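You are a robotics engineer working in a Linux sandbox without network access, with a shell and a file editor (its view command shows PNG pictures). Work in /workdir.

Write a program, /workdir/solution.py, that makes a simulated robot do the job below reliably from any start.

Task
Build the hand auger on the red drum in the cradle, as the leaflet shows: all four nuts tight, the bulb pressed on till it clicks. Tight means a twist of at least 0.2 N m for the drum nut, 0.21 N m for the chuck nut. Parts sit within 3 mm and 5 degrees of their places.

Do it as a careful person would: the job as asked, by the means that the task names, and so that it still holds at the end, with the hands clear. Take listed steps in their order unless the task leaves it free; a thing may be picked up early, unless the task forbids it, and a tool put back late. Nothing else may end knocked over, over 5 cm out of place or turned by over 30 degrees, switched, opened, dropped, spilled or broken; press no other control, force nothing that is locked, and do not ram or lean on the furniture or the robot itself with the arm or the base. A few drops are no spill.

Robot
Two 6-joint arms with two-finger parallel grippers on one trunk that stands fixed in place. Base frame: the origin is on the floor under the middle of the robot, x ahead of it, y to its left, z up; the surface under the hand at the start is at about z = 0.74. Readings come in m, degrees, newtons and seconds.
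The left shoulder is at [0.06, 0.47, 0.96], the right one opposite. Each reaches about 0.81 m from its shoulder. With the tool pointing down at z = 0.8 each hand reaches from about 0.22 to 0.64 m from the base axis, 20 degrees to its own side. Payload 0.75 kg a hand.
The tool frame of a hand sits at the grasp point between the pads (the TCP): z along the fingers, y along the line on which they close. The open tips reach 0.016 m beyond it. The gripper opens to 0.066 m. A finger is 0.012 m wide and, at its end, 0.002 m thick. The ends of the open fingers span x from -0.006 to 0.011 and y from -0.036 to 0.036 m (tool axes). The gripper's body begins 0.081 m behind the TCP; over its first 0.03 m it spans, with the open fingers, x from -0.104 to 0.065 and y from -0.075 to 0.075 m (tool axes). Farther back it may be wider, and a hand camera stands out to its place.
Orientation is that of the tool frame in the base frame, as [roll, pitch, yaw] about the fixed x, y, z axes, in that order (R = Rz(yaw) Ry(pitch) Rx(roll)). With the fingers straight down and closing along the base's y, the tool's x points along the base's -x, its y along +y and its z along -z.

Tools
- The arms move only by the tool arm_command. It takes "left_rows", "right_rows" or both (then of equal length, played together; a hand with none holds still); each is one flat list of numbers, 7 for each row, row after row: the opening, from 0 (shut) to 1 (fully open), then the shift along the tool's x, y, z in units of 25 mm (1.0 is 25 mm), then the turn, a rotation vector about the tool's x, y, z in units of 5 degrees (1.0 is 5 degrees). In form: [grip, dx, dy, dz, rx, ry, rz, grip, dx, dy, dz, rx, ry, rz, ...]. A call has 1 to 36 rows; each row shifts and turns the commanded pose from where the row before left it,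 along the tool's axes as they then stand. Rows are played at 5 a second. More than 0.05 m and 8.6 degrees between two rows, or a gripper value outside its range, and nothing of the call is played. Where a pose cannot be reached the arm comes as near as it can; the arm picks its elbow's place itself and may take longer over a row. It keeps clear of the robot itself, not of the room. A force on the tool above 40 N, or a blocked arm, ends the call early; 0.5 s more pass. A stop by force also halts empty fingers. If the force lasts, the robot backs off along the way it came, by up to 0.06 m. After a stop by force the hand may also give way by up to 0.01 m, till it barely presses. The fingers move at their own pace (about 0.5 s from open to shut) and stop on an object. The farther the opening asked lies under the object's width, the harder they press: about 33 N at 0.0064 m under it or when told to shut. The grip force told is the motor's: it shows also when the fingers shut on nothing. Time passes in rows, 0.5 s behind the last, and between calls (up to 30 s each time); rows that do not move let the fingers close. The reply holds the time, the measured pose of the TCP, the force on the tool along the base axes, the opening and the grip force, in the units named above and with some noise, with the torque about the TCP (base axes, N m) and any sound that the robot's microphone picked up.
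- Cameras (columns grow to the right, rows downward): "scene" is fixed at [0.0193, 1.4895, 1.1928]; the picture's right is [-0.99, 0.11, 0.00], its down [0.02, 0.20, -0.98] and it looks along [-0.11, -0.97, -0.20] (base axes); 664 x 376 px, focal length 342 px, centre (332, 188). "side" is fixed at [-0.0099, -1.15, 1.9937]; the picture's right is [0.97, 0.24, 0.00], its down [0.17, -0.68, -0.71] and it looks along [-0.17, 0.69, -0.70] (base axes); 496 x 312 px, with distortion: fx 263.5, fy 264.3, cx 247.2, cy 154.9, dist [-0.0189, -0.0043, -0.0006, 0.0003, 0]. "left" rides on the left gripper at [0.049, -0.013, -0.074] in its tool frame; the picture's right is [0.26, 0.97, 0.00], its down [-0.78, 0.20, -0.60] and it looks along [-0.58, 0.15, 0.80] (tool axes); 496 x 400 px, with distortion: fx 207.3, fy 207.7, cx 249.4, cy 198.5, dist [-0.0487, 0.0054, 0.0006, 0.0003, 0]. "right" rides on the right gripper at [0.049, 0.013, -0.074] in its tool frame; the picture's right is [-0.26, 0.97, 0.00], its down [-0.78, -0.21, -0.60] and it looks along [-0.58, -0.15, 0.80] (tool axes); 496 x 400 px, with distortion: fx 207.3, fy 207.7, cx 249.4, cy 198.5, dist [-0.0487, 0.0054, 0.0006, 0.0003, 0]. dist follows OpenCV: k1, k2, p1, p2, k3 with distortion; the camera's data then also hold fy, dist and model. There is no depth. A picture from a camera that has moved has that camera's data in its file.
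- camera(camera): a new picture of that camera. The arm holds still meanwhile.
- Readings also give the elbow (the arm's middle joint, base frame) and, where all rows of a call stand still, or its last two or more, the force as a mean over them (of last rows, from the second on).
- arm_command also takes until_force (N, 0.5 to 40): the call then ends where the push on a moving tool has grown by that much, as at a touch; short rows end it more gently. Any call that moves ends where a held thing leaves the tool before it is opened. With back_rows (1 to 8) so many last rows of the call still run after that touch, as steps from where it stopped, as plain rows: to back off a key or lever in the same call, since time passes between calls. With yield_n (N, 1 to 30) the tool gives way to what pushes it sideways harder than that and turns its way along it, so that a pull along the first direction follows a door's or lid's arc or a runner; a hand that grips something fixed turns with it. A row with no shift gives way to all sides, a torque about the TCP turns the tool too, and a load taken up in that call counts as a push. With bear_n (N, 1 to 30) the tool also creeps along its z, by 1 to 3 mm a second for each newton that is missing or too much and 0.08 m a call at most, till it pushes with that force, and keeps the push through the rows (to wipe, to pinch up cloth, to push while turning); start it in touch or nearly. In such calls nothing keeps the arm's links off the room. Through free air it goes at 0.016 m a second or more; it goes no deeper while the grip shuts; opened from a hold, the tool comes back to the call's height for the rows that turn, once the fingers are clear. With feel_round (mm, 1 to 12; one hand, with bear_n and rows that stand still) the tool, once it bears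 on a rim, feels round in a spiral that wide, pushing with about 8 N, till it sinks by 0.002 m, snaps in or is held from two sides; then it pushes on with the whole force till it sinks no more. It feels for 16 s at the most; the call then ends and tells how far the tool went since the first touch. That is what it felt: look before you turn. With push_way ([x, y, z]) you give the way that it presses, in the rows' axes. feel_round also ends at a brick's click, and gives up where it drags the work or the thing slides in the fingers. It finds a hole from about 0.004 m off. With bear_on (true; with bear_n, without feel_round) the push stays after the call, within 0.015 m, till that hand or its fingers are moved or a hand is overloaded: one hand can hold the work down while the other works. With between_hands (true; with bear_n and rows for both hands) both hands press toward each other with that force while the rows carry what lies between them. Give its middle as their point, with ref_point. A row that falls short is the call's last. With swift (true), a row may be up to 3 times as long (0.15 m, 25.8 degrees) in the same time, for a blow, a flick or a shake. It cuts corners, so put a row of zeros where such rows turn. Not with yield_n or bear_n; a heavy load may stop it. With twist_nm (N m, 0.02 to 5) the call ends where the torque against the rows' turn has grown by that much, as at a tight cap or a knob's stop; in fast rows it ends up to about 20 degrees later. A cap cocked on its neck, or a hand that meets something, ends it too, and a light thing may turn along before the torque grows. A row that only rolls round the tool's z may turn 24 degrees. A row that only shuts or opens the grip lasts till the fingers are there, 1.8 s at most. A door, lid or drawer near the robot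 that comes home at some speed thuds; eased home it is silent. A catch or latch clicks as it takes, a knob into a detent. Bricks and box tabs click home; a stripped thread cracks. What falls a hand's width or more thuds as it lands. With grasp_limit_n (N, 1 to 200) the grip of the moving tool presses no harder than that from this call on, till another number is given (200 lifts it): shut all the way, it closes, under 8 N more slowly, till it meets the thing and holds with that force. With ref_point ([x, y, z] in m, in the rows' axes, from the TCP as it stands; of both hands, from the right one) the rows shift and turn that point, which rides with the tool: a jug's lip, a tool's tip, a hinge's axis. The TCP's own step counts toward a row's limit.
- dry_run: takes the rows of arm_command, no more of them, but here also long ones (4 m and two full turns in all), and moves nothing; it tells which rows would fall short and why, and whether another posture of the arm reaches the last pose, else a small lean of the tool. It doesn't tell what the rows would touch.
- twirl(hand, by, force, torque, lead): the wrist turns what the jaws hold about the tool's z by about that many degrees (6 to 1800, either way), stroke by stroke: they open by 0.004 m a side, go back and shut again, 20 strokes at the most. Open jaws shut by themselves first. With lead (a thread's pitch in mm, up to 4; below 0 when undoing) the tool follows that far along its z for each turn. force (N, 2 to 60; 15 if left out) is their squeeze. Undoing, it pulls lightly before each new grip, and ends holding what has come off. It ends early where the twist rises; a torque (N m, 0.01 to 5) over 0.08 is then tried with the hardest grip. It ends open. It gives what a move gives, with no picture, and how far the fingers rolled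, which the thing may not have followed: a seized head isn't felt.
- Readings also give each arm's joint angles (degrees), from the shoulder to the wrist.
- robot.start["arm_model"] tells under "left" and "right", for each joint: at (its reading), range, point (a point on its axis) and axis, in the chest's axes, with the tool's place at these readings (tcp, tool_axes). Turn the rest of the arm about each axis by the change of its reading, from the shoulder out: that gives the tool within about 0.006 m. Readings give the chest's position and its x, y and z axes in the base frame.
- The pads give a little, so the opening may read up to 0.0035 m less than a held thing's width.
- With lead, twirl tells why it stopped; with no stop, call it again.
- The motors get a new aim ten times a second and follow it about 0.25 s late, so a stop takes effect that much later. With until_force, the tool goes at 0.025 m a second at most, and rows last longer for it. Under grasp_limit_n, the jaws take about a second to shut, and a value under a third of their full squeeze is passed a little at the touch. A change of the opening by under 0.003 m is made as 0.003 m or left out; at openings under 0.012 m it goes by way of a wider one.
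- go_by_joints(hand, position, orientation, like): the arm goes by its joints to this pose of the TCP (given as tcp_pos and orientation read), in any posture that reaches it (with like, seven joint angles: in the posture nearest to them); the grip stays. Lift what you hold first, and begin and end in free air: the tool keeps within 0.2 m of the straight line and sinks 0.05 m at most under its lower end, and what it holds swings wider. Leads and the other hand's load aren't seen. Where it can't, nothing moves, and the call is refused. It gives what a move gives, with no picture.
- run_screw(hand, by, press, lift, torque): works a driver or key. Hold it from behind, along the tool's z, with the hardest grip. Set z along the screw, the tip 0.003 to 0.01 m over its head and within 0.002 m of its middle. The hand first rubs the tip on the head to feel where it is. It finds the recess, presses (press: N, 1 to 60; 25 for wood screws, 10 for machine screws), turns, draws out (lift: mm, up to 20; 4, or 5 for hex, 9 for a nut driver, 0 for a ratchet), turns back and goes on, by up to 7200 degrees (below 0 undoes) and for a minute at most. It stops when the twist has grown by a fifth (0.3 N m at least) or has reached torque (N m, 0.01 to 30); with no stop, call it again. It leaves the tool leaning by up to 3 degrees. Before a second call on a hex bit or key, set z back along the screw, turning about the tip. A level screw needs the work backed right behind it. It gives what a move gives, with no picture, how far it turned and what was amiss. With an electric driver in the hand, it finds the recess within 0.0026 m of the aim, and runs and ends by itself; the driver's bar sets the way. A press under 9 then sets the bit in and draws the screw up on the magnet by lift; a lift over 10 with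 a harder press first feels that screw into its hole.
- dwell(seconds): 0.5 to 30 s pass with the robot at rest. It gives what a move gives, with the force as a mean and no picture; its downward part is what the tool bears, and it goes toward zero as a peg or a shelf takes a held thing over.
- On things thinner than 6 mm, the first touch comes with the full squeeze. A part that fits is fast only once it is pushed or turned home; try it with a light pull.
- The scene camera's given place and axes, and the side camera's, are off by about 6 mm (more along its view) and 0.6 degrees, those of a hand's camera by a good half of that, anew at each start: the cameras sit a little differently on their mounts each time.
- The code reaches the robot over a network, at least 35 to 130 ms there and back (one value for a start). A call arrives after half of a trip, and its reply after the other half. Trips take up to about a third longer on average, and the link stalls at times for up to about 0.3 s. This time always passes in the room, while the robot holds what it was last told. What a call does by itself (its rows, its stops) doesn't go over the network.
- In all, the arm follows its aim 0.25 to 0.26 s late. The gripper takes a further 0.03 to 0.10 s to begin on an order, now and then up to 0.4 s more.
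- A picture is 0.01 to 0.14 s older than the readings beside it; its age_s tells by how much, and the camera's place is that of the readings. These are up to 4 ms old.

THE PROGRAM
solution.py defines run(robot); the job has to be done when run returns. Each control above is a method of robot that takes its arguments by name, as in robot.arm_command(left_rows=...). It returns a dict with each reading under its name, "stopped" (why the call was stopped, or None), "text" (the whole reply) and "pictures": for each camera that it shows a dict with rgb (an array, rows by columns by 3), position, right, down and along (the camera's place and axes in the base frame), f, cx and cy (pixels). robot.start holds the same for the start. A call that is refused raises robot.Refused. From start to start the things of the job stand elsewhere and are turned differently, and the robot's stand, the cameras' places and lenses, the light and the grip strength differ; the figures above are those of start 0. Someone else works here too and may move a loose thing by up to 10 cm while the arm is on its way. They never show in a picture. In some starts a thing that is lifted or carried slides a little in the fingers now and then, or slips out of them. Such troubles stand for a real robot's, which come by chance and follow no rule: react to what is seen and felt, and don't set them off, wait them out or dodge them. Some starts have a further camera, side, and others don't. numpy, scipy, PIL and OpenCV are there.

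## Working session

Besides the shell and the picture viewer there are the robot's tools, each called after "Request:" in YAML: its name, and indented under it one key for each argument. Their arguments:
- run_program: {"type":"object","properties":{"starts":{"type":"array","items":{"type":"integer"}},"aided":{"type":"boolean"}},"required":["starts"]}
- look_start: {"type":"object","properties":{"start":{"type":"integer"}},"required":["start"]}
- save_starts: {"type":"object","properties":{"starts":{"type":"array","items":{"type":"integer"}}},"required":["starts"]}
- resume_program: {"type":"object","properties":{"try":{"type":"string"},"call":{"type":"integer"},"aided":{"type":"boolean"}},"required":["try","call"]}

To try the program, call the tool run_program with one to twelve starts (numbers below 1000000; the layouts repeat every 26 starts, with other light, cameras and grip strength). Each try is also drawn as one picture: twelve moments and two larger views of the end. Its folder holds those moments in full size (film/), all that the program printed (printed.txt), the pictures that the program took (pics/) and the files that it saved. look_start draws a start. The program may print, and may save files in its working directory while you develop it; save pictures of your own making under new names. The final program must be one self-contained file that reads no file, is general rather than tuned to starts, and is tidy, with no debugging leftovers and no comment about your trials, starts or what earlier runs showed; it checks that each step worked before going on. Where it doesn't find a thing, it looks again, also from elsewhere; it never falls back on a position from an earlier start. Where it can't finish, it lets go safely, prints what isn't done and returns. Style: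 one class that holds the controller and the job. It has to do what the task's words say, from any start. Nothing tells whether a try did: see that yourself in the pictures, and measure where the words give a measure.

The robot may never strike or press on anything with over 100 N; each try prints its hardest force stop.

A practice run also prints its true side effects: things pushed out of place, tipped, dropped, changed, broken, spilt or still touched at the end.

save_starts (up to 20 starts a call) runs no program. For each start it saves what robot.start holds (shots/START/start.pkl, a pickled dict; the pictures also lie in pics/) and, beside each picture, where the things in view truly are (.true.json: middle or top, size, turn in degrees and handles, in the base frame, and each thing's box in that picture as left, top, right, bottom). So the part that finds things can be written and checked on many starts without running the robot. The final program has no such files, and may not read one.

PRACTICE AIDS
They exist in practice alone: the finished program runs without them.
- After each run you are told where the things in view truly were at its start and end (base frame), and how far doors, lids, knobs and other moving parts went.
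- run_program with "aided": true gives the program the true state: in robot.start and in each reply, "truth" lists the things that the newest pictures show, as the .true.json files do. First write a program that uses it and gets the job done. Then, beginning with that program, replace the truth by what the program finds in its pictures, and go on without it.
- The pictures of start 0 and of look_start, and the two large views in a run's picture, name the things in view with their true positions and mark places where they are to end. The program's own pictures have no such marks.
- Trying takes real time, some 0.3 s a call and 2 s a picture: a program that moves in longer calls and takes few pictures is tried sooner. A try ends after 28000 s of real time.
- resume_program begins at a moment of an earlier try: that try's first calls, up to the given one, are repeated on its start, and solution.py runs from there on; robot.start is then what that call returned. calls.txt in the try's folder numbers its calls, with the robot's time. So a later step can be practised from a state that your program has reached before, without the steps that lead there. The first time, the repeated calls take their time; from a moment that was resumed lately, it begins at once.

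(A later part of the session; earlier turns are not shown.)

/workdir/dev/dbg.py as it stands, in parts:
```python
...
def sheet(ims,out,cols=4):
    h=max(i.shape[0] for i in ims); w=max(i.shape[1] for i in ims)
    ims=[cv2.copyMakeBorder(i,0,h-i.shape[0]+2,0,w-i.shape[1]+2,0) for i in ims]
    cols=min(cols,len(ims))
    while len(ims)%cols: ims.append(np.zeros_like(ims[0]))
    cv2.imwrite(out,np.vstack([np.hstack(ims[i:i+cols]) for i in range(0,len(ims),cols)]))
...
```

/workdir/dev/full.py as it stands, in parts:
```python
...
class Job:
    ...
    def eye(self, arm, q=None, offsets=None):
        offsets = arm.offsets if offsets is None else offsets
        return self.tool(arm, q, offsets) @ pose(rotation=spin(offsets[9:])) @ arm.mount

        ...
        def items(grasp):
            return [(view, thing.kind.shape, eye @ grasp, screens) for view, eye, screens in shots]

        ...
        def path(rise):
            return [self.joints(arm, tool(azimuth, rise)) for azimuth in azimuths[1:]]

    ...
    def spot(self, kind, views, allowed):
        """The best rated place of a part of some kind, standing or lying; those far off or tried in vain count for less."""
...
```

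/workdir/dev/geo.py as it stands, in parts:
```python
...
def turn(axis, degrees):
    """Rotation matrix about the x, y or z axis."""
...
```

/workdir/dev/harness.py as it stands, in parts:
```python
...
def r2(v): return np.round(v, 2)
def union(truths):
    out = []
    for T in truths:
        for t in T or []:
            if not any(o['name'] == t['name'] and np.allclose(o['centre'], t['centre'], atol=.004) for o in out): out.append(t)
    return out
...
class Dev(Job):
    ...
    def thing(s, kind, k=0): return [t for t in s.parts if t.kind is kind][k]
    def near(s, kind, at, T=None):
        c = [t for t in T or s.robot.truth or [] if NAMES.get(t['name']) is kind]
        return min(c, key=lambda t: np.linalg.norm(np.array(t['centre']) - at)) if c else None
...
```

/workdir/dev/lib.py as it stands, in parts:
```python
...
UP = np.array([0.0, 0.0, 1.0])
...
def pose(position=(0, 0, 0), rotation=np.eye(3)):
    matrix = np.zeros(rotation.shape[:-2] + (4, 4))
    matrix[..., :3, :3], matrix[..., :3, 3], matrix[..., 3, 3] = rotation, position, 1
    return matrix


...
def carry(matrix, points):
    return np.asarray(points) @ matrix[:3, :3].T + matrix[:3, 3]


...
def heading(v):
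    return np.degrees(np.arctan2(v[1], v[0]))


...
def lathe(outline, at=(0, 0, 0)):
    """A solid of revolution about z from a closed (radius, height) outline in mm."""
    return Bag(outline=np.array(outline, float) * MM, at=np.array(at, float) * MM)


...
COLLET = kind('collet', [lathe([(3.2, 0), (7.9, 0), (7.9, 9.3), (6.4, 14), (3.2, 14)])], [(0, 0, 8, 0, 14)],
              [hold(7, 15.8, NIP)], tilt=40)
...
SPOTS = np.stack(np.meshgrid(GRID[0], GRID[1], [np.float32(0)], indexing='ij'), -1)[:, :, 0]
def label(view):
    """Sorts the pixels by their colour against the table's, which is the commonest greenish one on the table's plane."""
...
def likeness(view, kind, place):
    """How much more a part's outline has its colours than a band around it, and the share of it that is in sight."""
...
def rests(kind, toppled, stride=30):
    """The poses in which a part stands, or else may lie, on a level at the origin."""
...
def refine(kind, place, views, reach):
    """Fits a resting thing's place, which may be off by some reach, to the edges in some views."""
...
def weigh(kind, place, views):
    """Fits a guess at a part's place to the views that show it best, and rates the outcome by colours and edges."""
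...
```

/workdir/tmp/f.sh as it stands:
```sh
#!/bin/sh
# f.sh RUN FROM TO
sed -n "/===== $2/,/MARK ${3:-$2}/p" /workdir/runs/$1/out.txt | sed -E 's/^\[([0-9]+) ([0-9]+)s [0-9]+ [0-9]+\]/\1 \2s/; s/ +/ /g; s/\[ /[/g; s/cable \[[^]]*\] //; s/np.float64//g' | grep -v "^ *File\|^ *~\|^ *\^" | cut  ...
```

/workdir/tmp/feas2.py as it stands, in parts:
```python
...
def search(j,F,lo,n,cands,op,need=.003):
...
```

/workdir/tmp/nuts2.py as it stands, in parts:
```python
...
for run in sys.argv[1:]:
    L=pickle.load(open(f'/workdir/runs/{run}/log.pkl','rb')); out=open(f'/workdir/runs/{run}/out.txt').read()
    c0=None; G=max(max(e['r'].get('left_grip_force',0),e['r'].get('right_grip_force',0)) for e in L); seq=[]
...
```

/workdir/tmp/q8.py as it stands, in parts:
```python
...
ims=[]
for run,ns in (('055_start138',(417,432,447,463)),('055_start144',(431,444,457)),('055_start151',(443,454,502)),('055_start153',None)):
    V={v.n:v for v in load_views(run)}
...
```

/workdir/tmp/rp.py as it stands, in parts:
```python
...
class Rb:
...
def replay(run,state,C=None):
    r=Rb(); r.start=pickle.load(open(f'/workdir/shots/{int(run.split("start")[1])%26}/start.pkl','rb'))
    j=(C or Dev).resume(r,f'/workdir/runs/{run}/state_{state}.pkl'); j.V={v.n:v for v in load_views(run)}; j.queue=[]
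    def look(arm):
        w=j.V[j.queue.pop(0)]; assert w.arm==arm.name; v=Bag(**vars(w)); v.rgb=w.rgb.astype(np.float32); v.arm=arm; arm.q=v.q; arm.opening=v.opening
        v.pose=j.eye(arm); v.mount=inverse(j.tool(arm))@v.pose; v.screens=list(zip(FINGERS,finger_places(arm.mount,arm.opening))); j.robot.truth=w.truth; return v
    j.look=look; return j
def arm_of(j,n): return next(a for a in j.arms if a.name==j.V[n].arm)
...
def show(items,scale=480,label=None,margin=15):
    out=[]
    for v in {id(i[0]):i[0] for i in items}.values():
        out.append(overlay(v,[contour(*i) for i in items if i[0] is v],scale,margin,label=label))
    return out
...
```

```bash
cd /workdir; grep -H "find collet" runs/05[2-5]*/out.txt | sed -E 's/runs.//; s/.out.txt:\[([0-9]+)[^]]*\]/ \1/' | awk '{print}' | grep -n "tilt\|up" ; cd tmp; cat > q9.py <<'E'
from rp import *
ims=[]
for run,n0,picks in (('055_start138',694,(697,699)),('055_start140',641,(644,646))):
    j=replay(run,'13'); c=j.thing(COLLET); ns=sorted(n for n in j.V if n<=n0)[-2:]
    views=[]
    for n in ns+list(picks):
        j.queue=[n]; v=j.look(arm_of(j,n)); label(v); views.append(v)
    t=j.near(COLLET,c.place[:3,3]); print(run,t)
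    for vs in (views[:2],views[:3],views):
        up=weigh(COLLET,c.place,vs); near=np.linalg.norm(SPOTS[..., :2] - c.place[:2, 3], axis=2) <.028
        print('up',r2(up.rating),r2(up.colour),r2(up.scores))
        ground=pose([*up.place[:2,3],up.place[2,3]])
        res=[]
        for rest in rests(COLLET,True,30):
            f=refine(COLLET,ground@rest,vs,.005); col=np.mean([likeness(v,COLLET,f.place)[0] for v in vs]); res.append((f.score,col,heading(f.place[:3,2]),f))
        res.sort(key=lambda r:-r[0]); print('  lying',[(r2(a),r2(b),round(h)) for a,b,h,f in res[:5]])
        s=j.spot(COLLET,vs,near); print('  spot',r2(s.rating),r2(s.place[:3,2]))
    ims+=show(up.items,330)+show(res[0][3].items,330)
sheet(ims,'v.png',4)
E
python3 q9.py | sed 's/np.float64//g'
```

```text
2:052_start86 679 find collet moved [-1. -2.  3.] 0.75 up89 e[ 2. -0.  6.] tilt90
3:052_start88 614 find collet moved [ 6.  4. 10.] 0.7 up90 e[3. 4. 3.] tilt90
4:052_start88 637 find collet moved [ 2. -3.  1.] 0.81 up89 e[-1.  1.  1.] tilt90
28:055_start138 694 find collet moved [-1. -2.  2.] 0.6 e[ 0. -1.  5.] tilt90
29:055_start140 641 find collet moved [-1.  2.  7.] 0.7 e[3. 4. 6.] tilt90
30:055_start140 684 find collet moved False 0.65 up91 e[ 6.  3. -0.] tilt90
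31:055_start140 712 find collet moved [ 2. 16.  1.] 0.68 up91 e[-3.  3.  1.] tilt90
055_start138 {'name': 'cable collet', 'centre': [0.439, -0.256, 0.748], 'size': [0.016, 0.016, 0.014], 'yaw': 177.0, 'tilt': 90, 'foot_top_z': [0.738, 0.758]}
up 0.6 0.63 [0.48 0.65]
  lying [((0.63), np.float32(0.62), -120), ((0.63), np.float32(0.67), 61), ((0.59), np.float32(0.73), 83), ((0.56), np.float32(0.67), -8), ((0.55), np.float32(0.27), 38)]
  spot 0.57 [0. 0. 1.]
up 0.51 0.61 [0.44 0.54 0.25]
  lying [((0.62), np.float32(0.74), -94), ((0.49), np.float32(0.7), 73), ((0.44), np.float32(0.72), -106), ((0.44), np.float32(0.64), -56), ((0.41), np.float32(0.65), -24)]
  spot 0.62 [-0.07 -1.    0.01]
up 0.43 0.57 [0.23 0.43 0.32 0.16]
  lying [((0.61), np.float32(0.66), -99), ((0.61), np.float32(0.66), -94), ((0.52), np.float32(0.65), 74), ((0.48), np.float32(0.65), 77), ((0.46), np.float32(0.56), 107)]
  spot 0.58 [-0.09 -0.99  0.03]
055_start140 {'name': 'cable collet', 'centre': [0.299, -0.382, 0.748], 'size': [0.016, 0.016, 0.014], 'yaw': -72.0, 'tilt': 90, 'foot_top_z': [0.738, 0.757]}
up 0.62 0.56 [0.59 0.76]
  lying [((0.8), np.float32(0.53), -180), ((0.8), np.float32(0.68), -159), ((0.74), np.float32(0.66), 21), ((0.73), np.float32(0.57), -3), ((0.72), np.float32(0.65), 114)]
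  spot 0.7 [-0.  0.  1.]
up 0.56 0.61 [0.43 0.64 0.46]
  lying [((0.75), np.float32(0.67), -160), ((0.68), np.float32(0.62), 108), ((0.67), np.float32(0.67), 6), ((0.65), np.float32(0.62), -71), ((0.6), np.float32(0.67), 32)]
  spot 0.66 [-0.94 -0.33 -0.01]
up 0.54 0.61 [0.29 0.46 0.48 0.64]
  lying [((0.66), np.float32(0.65), -171), ((0.64), np.float32(0.67), -160), ((0.61), np.float32(0.66), 7), ((0.6), np.float32(0.64), -131), ((0.6), np.float32(0.62), -72)]
  spot 0.53 [-0. -0.  1.]
```

View /workdir/tmp/v.png

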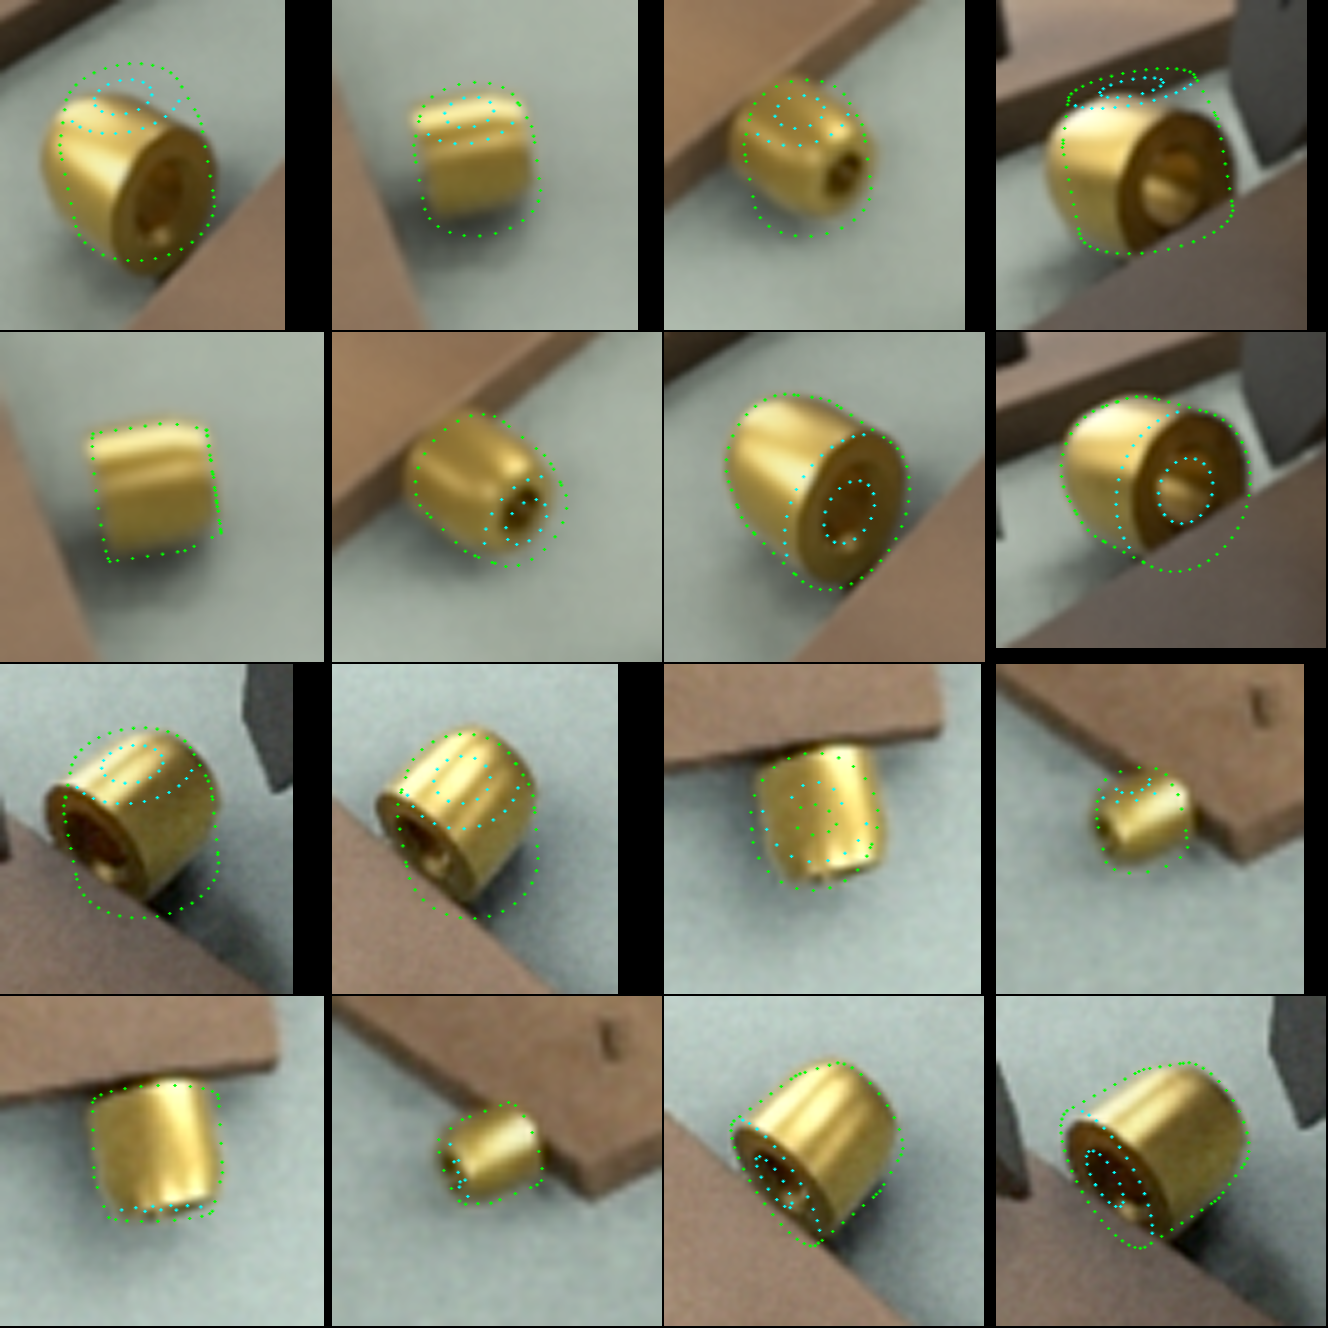

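```bash
cd /workdir/tmp; cat > q10.py <<'E'
from rp import *
import re,glob
variants={'old':[(3.2, 0), (7.9, 0), (7.9, 9.3), (6.4, 14), (3.2, 14)],
 'bore':[(4.6, 0), (7.9, 0), (7.9, 9.3), (6.4, 14), (3.2, 14)],
 'barrel':[(4.5, 0), (7.4, 0), (7.9, 3), (7.9, 8), (6.2, 14), (3.0, 14)]}
runs=sys.argv[1:]
for run in runs:
    txt=open(f'/workdir/runs/{run}/out.txt').read(); j=None
    for m in re.finditer(r'\[(\d+) [^\]]*\] find collet',txt):
        n0=int(m.group(1))
        if j is None:
            if not os.path.exists(f'/workdir/runs/{run}/state_13.pkl'): break
            j=replay(run,'13'); j.V={n:v for n,v in j.V.items() if v.tag.startswith('14')}
        ns=sorted(n for n in j.V if n<=n0)[-2:]
        if len(ns)<2: continue
        views=[]
        for n in ns: j.queue=[n]; v=j.look(arm_of(j,n)); label(v); views.append(v)
        t=j.near(COLLET,np.zeros(3),union([j.V[n].truth for n in ns])); p=[p for k,p in j.V[ns[-1]].things if k=='collet'][0]; c=carry(p,UP*.007)
        out=f'{run} {n0} tilt {t["tilt"]}'
        for name,o in variants.items():
            COLLET.shape=[lathe(o)]
            up=weigh(COLLET,pose(c-UP*.007),views); g=pose([*up.place[:2,3],up.place[2,3]])
            ly=weigh(COLLET,g@rests(COLLET,True)[0],views)
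            out+=f' | {name} up {up.rating:.2f} ({up.score:.2f}) ly {ly.rating:.2f} ({ly.score:.2f})'+(f' h{heading(ly.place[:3,2]):.0f}' if t['tilt']>45 else '')
        print(out,flush=True)
E
(python3 q10.py 055_start138 055_start140 052_start86 052_start88 052_start97 055_start132 055_start133 055_start144 > a.txt &  python3 q10.py 055_start146 055_start150 055_start151 055_start153 055_start154 054_start104 054_start109 054_start111 054_start116 052_start96 > b.txt; wait); cat a.txt b.txt
```

```text
055_start138 694 tilt 90 | old up 0.59 (0.56) ly 0.57 (0.59) h61 | bore up 0.59 (0.56) ly 0.62 (0.60) h-96 | barrel up 0.64 (0.62) ly 0.65 (0.65) h82
055_start140 641 tilt 90 | old up 0.61 (0.67) ly 0.70 (0.82) h-161 | bore up 0.60 (0.66) ly 0.64 (0.72) h18 | barrel up 0.64 (0.74) ly 0.65 (0.72) h-143
055_start140 684 tilt 90 | old up 0.64 (0.53) ly 0.71 (0.75) h95 | bore up 0.65 (0.54) ly 0.75 (0.81) h-167 | barrel up 0.70 (0.63) ly 0.81 (0.89) h-175
055_start140 712 tilt 90 | old up 0.67 (0.59) ly 0.69 (0.63) h-135 | bore up 0.67 (0.59) ly 0.70 (0.67) h-131 | barrel up 0.69 (0.65) ly 0.80 (0.82) h-131
052_start86 679 tilt 90 | old up 0.65 (0.66) ly 0.69 (0.71) h-97 | bore up 0.65 (0.66) ly 0.67 (0.69) h78 | barrel up 0.68 (0.68) ly 0.78 (0.88) h-95
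052_start88 614 tilt 90 | old up 0.63 (0.65) ly 0.69 (0.77) h-163 | bore up 0.63 (0.66) ly 0.68 (0.76) h-163 | barrel up 0.60 (0.54) ly 0.72 (0.81) h-163
052_start88 637 tilt 90 | old up 0.73 (0.66) ly 0.80 (0.86) h137 | bore up 0.73 (0.66) ly 0.80 (0.87) h137 | barrel up 0.75 (0.69) ly 0.86 (0.95) h139
052_start97 650 tilt 0 | old up 0.65 (0.75) ly 0.53 (0.61) | bore up 0.65 (0.75) ly 0.53 (0.60) | barrel up 0.73 (0.88) ly 0.54 (0.61)
055_start132 671 tilt 0 | old up 0.82 (0.81) ly 0.70 (0.67) | bore up 0.82 (0.81) ly 0.69 (0.66) | barrel up 0.93 (1.00) ly 0.68 (0.63)
055_start133 771 tilt 0 | old up 0.76 (0.71) ly 0.65 (0.61) | bore up 0.76 (0.71) ly 0.65 (0.60) | barrel up 0.90 (0.96) ly 0.71 (0.70)
055_start144 659 tilt 0 | old up 0.78 (0.74) ly 0.65 (0.59) | bore up 0.78 (0.74) ly 0.66 (0.60) | barrel up 0.88 (0.90) ly 0.70 (0.67)
055_start144 681 tilt 0 | old up 0.90 (0.95) ly 0.72 (0.71) | bore up 0.90 (0.95) ly 0.72 (0.71) | barrel up 0.94 (1.00) ly 0.75 (0.72)
055_start146 856 tilt 0 | old up 0.87 (0.88) ly 0.73 (0.71) | bore up 0.87 (0.88) ly 0.73 (0.71) | barrel up 0.93 (0.96) ly 0.73 (0.69)
055_start150 697 tilt 0 | old up 0.75 (0.64) ly 0.72 (0.68) | bore up 0.75 (0.64) ly 0.70 (0.64) | barrel up 0.86 (0.84) ly 0.73 (0.68)
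055_start151 773 tilt 0 | old up 0.78 (0.74) ly 0.68 (0.64) | bore up 0.78 (0.74) ly 0.66 (0.63) | barrel up 0.85 (0.85) ly 0.68 (0.61)
055_start153 633 tilt 0 | old up 0.87 (0.93) ly 0.70 (0.70) | bore up 0.87 (0.93) ly 0.70 (0.71) | barrel up 0.90 (0.94) ly 0.69 (0.68)
055_start153 643 tilt 0 | old up 0.89 (0.96) ly 0.69 (0.68) | bore up 0.89 (0.96) ly 0.69 (0.68) | barrel up 0.91 (0.95) ly 0.72 (0.69)
055_start154 720 tilt 0 | old up 0.85 (0.92) ly 0.69 (0.69) | bore up 0.85 (0.92) ly 0.69 (0.70) | barrel up 0.88 (0.96) ly 0.71 (0.71)
054_start104 719 tilt 0 | old up 0.93 (1.00) ly 0.71 (0.69) | bore up 0.93 (1.00) ly 0.70 (0.68) | barrel up 0.94 (1.00) ly 0.73 (0.71)
054_start109 668 tilt 0 | old up 0.88 (0.94) ly 0.72 (0.71) | bore up 0.88 (0.94) ly 0.73 (0.74) | barrel up 0.90 (0.94) ly 0.76 (0.76)
054_start111 728 tilt 0 | old up 0.91 (0.99) ly 0.70 (0.67) | bore up 0.91 (0.99) ly 0.71 (0.69) | barrel up 0.93 (0.97) ly 0.73 (0.71)
054_start116 700 tilt 0 | old up 0.79 (0.74) ly 0.66 (0.60) | bore up 0.79 (0.74) ly 0.67 (0.61) | barrel up 0.91 (0.93) ly 0.74 (0.71)
052_start96 609 tilt 0 | old up 0.76 (0.68) ly 0.71 (0.69) | bore up 0.76 (0.68) ly 0.71 (0.68) | barrel up 0.88 (0.87) ly 0.76 (0.74)
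```

```bash
cd /workdir/tmp; grep -n "^def lathe" -A22 ../dev/geo.py; grep -n "^def edge_score" -A14 ../dev/geo.py ../dev/sight.py | cut -d: -f2- | cut -c1-170; cat > q11.py <<'E'
from rp import *
import re
COLLET.shape=[lathe([(4.5, 0), (7.4, 0), (7.9, 3), (7.9, 8), (6.2, 14), (3.0, 14)])]
sets=[]
for run,ns,h in (('055_start138',(697,699),-94),('055_start140',(644,646),-162),('055_start140',(714,716),-131),('052_start86',None,-94),('055_start132',None,None),('055_start133',None,None),('055_start150',None,None),('055_start146',None,None)):
    txt=open(f'/workdir/runs/{run}/out.txt').read()
    if ns is None: ns=[int(x) for x in re.findall(r'\[(\d+) [^\]]*\] +confirm',txt[txt.index('===== 14'):])[:2]]
    j=replay(run,'13'); views=[]
    for n in ns: j.queue=[n]; v=j.look(arm_of(j,n)); label(v); views.append(v)
    p=[p for k,p in j.V[ns[-1]].things if k=='collet'][0]; c=carry(p,UP*.007)
    g=pose(c,np.eye(3) if h is None else turn('z',h)@turn('y',90))@pose(-UP*.007)
    f=refine(COLLET,g,views,.004); print(run,ns,r2(f.scores)); sets.append((views,f.place))
def shape(x): return [lathe([(x[0],0),(x[1],0),(x[2],x[3]),(x[2],x[4]),(x[5],x[7]),(x[6],x[7])])]
def total(x):
    COLLET.shape=shape(x); return np.mean([refine(COLLET,p,v,.002).score for v,p in sets])
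x=np.array([4.5,7.4,7.9,3,8,6.2,3.0,14]); best=total(x); print(best)
for st in (1,.5):
  for k,d in enumerate((.4,.3,.2,2,2,.3,.3,.3)):
    for s in (1,-1):
        while True:
            y=x.copy(); y[k]+=s*d*st
            if y[3]>y[4]-.2 or y[3]<.3: break
            t=total(y)
            if t>best+.001: x,best=y,t
            else: break
  print(x,best,flush=True)
COLLET.shape=shape(x); ims=[]
for v,p in sets: ims+=show(refine(COLLET,p,v,.002).items,300)
sheet(ims,'v.png',4)
E
python3 q11.py
```

```text
83:def lathe(outline, at=(0, 0, 0)):
84-    """A solid of revolution about z from a closed (radius, height) outline in mm."""
85-    return Bag(outline=np.array(outline, float) * MM, at=np.array(at, float) * MM)
86-
87-
88-def hull(corners):
89-    """A convex solid from its corners in mm."""
90-    points = np.array(corners, float) * MM
91-    convex = ConvexHull(points)
92-    edges = []
93-    for face, (simplex, neighbours) in enumerate(zip(convex.simplices, convex.neighbors)):
94-        for k, other in enumerate(neighbours):
95-            if other > face and convex.equations[face, :3] @ convex.equations[other, :3] < 0.995:
96-                edges.append((*points[np.delete(simplex, k)], convex.equations[face, :3], convex.equations[other, :3]))
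97-    return Bag(outline=None, planes=np.unique(convex.equations.round(7), axis=0), edges=np.array(edges), points=points)
98-
99-
100-def wire(*lines):
101-    """Bare straight edges between corners in mm, which hide nothing."""
102-    return Bag(outline=None, planes=None, lines=np.array(lines, float) * MM)
103-
104-
105-def placed(shape, place):
10:def edge_score(view, edges):

../dev/sight.py-12-        return 0.0
../dev/sight.py-13-    offset, trust = match_edges(view, edges, 2)
../dev/sight.py-14-    return (trust * (abs(offset) < 1.5))[edges.outer].mean()
../dev/sight.py-15-
../dev/sight.py-16-

../dev/sight.py-18-    """A large thing's pose in the camera's frame, from a guess that may be off by reach pixels and by one of some yaws."""
../dev/sight.py-19-    edges = contour(view, shape, place, view.screens, 5)

../dev/sight.py-21-        return Bag(score=0.0)
../dev/sight.py-22-    place = aimed(view, place, best_shift(view, edges, reach)[0])
../dev/sight.py-23-    spread = [0.01, 0.01, 0.015, 4, 4, 4]

055_start138 (697, 699) [0.81 0.67]
055_start140 (644, 646) [0.85 0.68]
055_start140 (714, 716) [0.66 0.77]
052_start86 [681, 683] [0.86 0.79]
055_start132 [673, 675] [0.95 0.75]
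055_start133 [774, 776] [1.   0.91]
055_start150 [699, 701] [0.87 0.61]
055_start146 [859, 861] [1.  0.9]
0.8325537480612755
[ 4.1  7.4  7.9  3.   8.   6.2  3.3 14.3] 0.8423421036259497
[ 4.1   7.4   7.8   2.    9.    6.2   3.45 14.3 ] 0.8555702681967612
```

View /workdir/tmp/v.png

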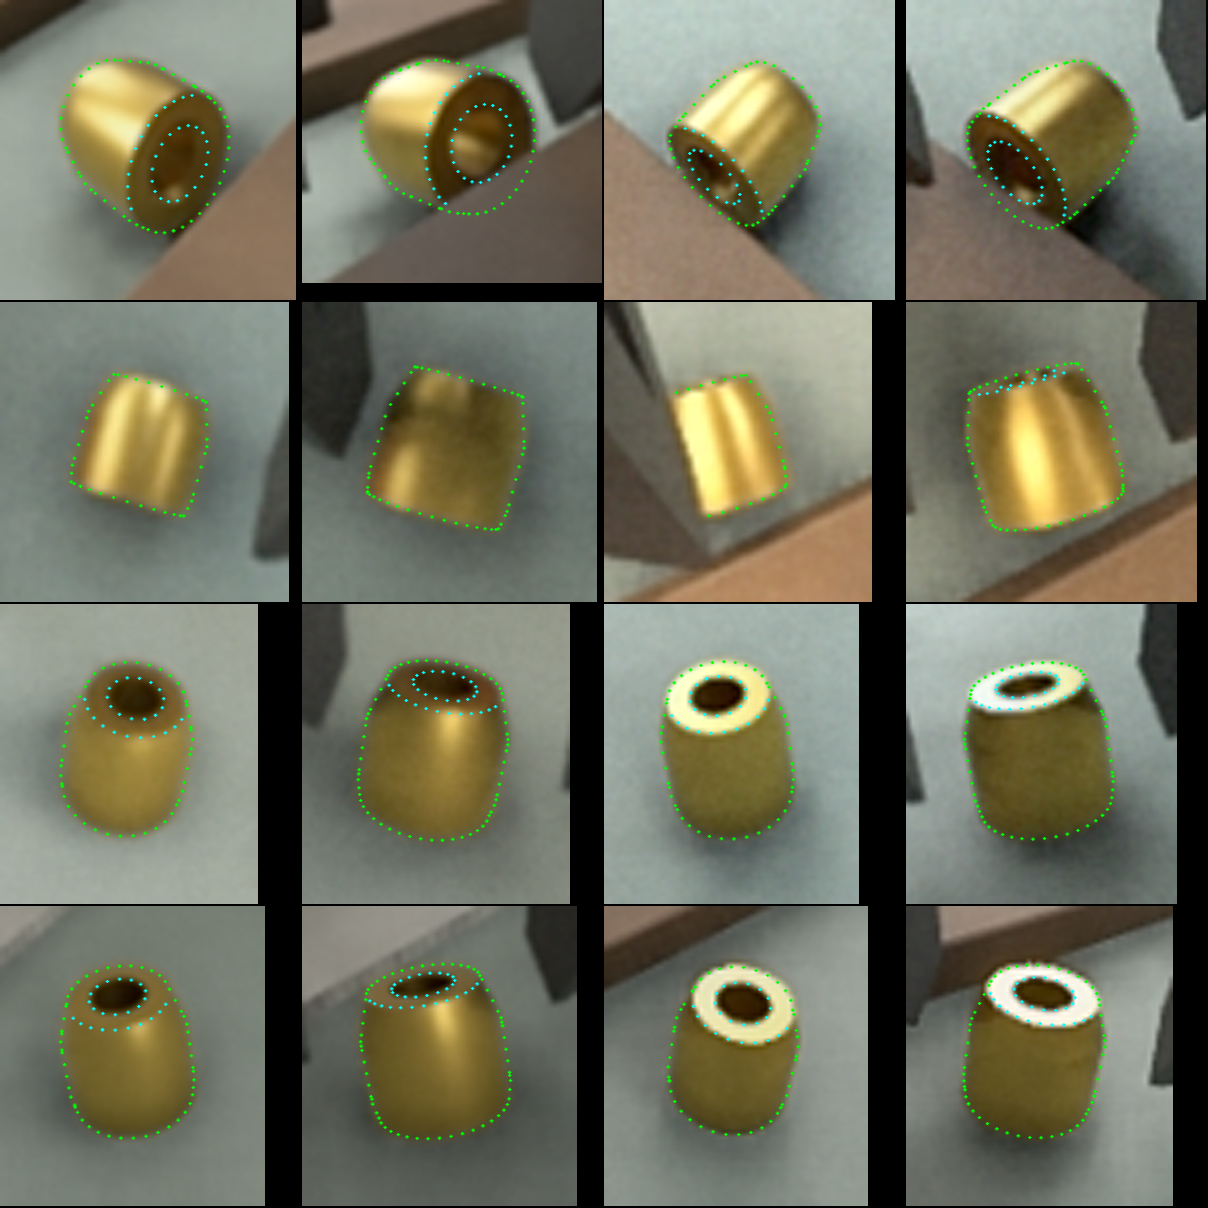

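```bash
cd /workdir; cat > tmp/ch.py <<'E'
import re,glob,numpy as np,pickle
for f in sorted(glob.glob('runs/05[45]_*/out.txt')):
    t=open(f).read(); m=re.search(r'===== 16screw(.*?)(MARK|Stopped)',t,re.S)
    if not m: continue
    s=m.group(1); P=re.search(r'plan pinch (.*)',s).group(1); W=[np.array(a.split(),float) for a in re.findall(r'wrench \[([^\]]*)\]',s)]
    G=max(map(float,re.findall(r'open [\d.]+ ([\d.]+)',t)))
    print(f[5:-8],'G%.0f'%G,re.sub(' +',' ',P)[:-7],'|',' '.join('%d'%round(100*np.percentile(w,70))+('' if len(w)==len(W[0]) else '*') for w in W),'| deg',sum(18*len(w) for w in W))
E
python3 tmp/ch.py; sh tmp/f.sh 055_start154 16 16 220
```

```text
054_start104 G27 2.99 left 32 [ 25. -101.] | 8 8 -6 -2 5 -4 4 2 -7 3 1 33 32 37* | deg 1692
054_start105 G23 1.4 left 0 [115. -65.] | 7 7 7 7 4 9 8 12 23* 27* 29 | deg 1908
054_start107 G28 3.86 right 39 [102. -6.] | 12 11 2 13 11 18 15 8 18 14 14 13 7 24 28 29* | deg 1710
054_start109 G29 0.18 left 0 [108. -72.] | 5 6 6 4 5 6 7 4 27* 28* 36* | deg 1638
054_start110 G34 0.18 left 0 [ 90. -90.] | 5 4 4 4 5 4 3 4 33* 34* 31* | deg 1674
054_start111 G29 0.83 left 0 [108. -72.] | 4 4 3 3 5 3 3 7 28* 37* 35* | deg 1656
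054_start113 G34 0.15 left 0 [ 1. -179.] | 6 5 6 5 7 7 7 10 34* 30* 38* | deg 1566
054_start115 G33 0.17 left 0 [118. -62.] | 2 6 7 5 5 6 4 5 31* 29* 35* | deg 1782
054_start116 G28 0.88 left 0 [109. -71.] | 4 4 3 4 5 2 4 5 27* 23 29 | deg 1944
054_start119 G34 1.1 left 0 [108. -72.] | 5 7 3 5 5 4 3 5 31* 39* 35* | deg 1602
055_start132 G33 2.97 left 32 [ 24. -102.] | -6 -3 -1 -9 4 -8 -8 -4 -3 -5 -5 19 31 32* | deg 1692
055_start133 G27 3.87 right 39 [102. -6.] | 2 7 17 14 16 8 9 18 16 12 12 11 14 26* 43* 34* | deg 1566
055_start140 G34 1.01 right 0 [192. 12.] | 5 3 6 4 5 7 5 6 35* 44* 39* | deg 1548
055_start144 G34 0.28 left 0 [119. -61.] | 6 8 8 8 6 7 7 9 31* 29* 34* | deg 1710
055_start146 G34 3.8 left 39 [ 15. -96.] | 16 6 1 4 4 6 6 6 8 -3 -1 2 10 18 25 35* | deg 1710
055_start150 G28 3.75 right 39 [105. -9.] | 18 15 15 8 7 10 7 16 5 1 22 -8 26 27 25* | deg 1836
055_start151 G28 4.04 left 45 [ 15. -99.] | -12 0 3 -5 -4 -10 7 -11 -10 -2 -6 -14 9 23 46* 46* | deg 1800
055_start153 G34 2.83 left 39 [ 23. -115.] | 13 3 10 9 8 2 4 0 13 8 17 31 36* 32* | deg 1872
055_start154 G34 3.76 right 39 [105. -9.] | 14 20 18 17 | deg 504
791 1825s ===== 16screw_chuck chuck
791 1825s plan pinch 3.76 right 39 [105. -9.] lean 0
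794 1833s inspect [1.4 1.7 0.3] [0.3 0.2 0.2] [0.86 0.22 0.8 ] seat 116.9 ([0.476, 0.0, 0.938], -144.0, 0)
815 1865s wrench [0.01 0.04 0.16 0.09 0.14 0.12 0.27] idle [-0.12 -0.15] 0.0309
827 1886s wrench [-0.08 0.05 0.16 0.23 0.22 0.2 0.17] idle [-0.12 -0.15] 0.0306
840 1908s wrench [-0.01 0.04 0.18 0.18 0.19 0.15 0.36] idle [-0.12 -0.15] 0.0306
852 1929s wrench [0.11 0.11 0.13 0.21 0.09 0.25 0.16] idle [-0.12 -0.15] 0.0309
857 1944s inspect [0.9 -1.1 0.5] [-0.1 0.3 0.2] [0.9 0.19 0.54] seat 110.3 ([0.475, -0.001, 0.937], 123.0, 0)
857 1944s MARK 16
```

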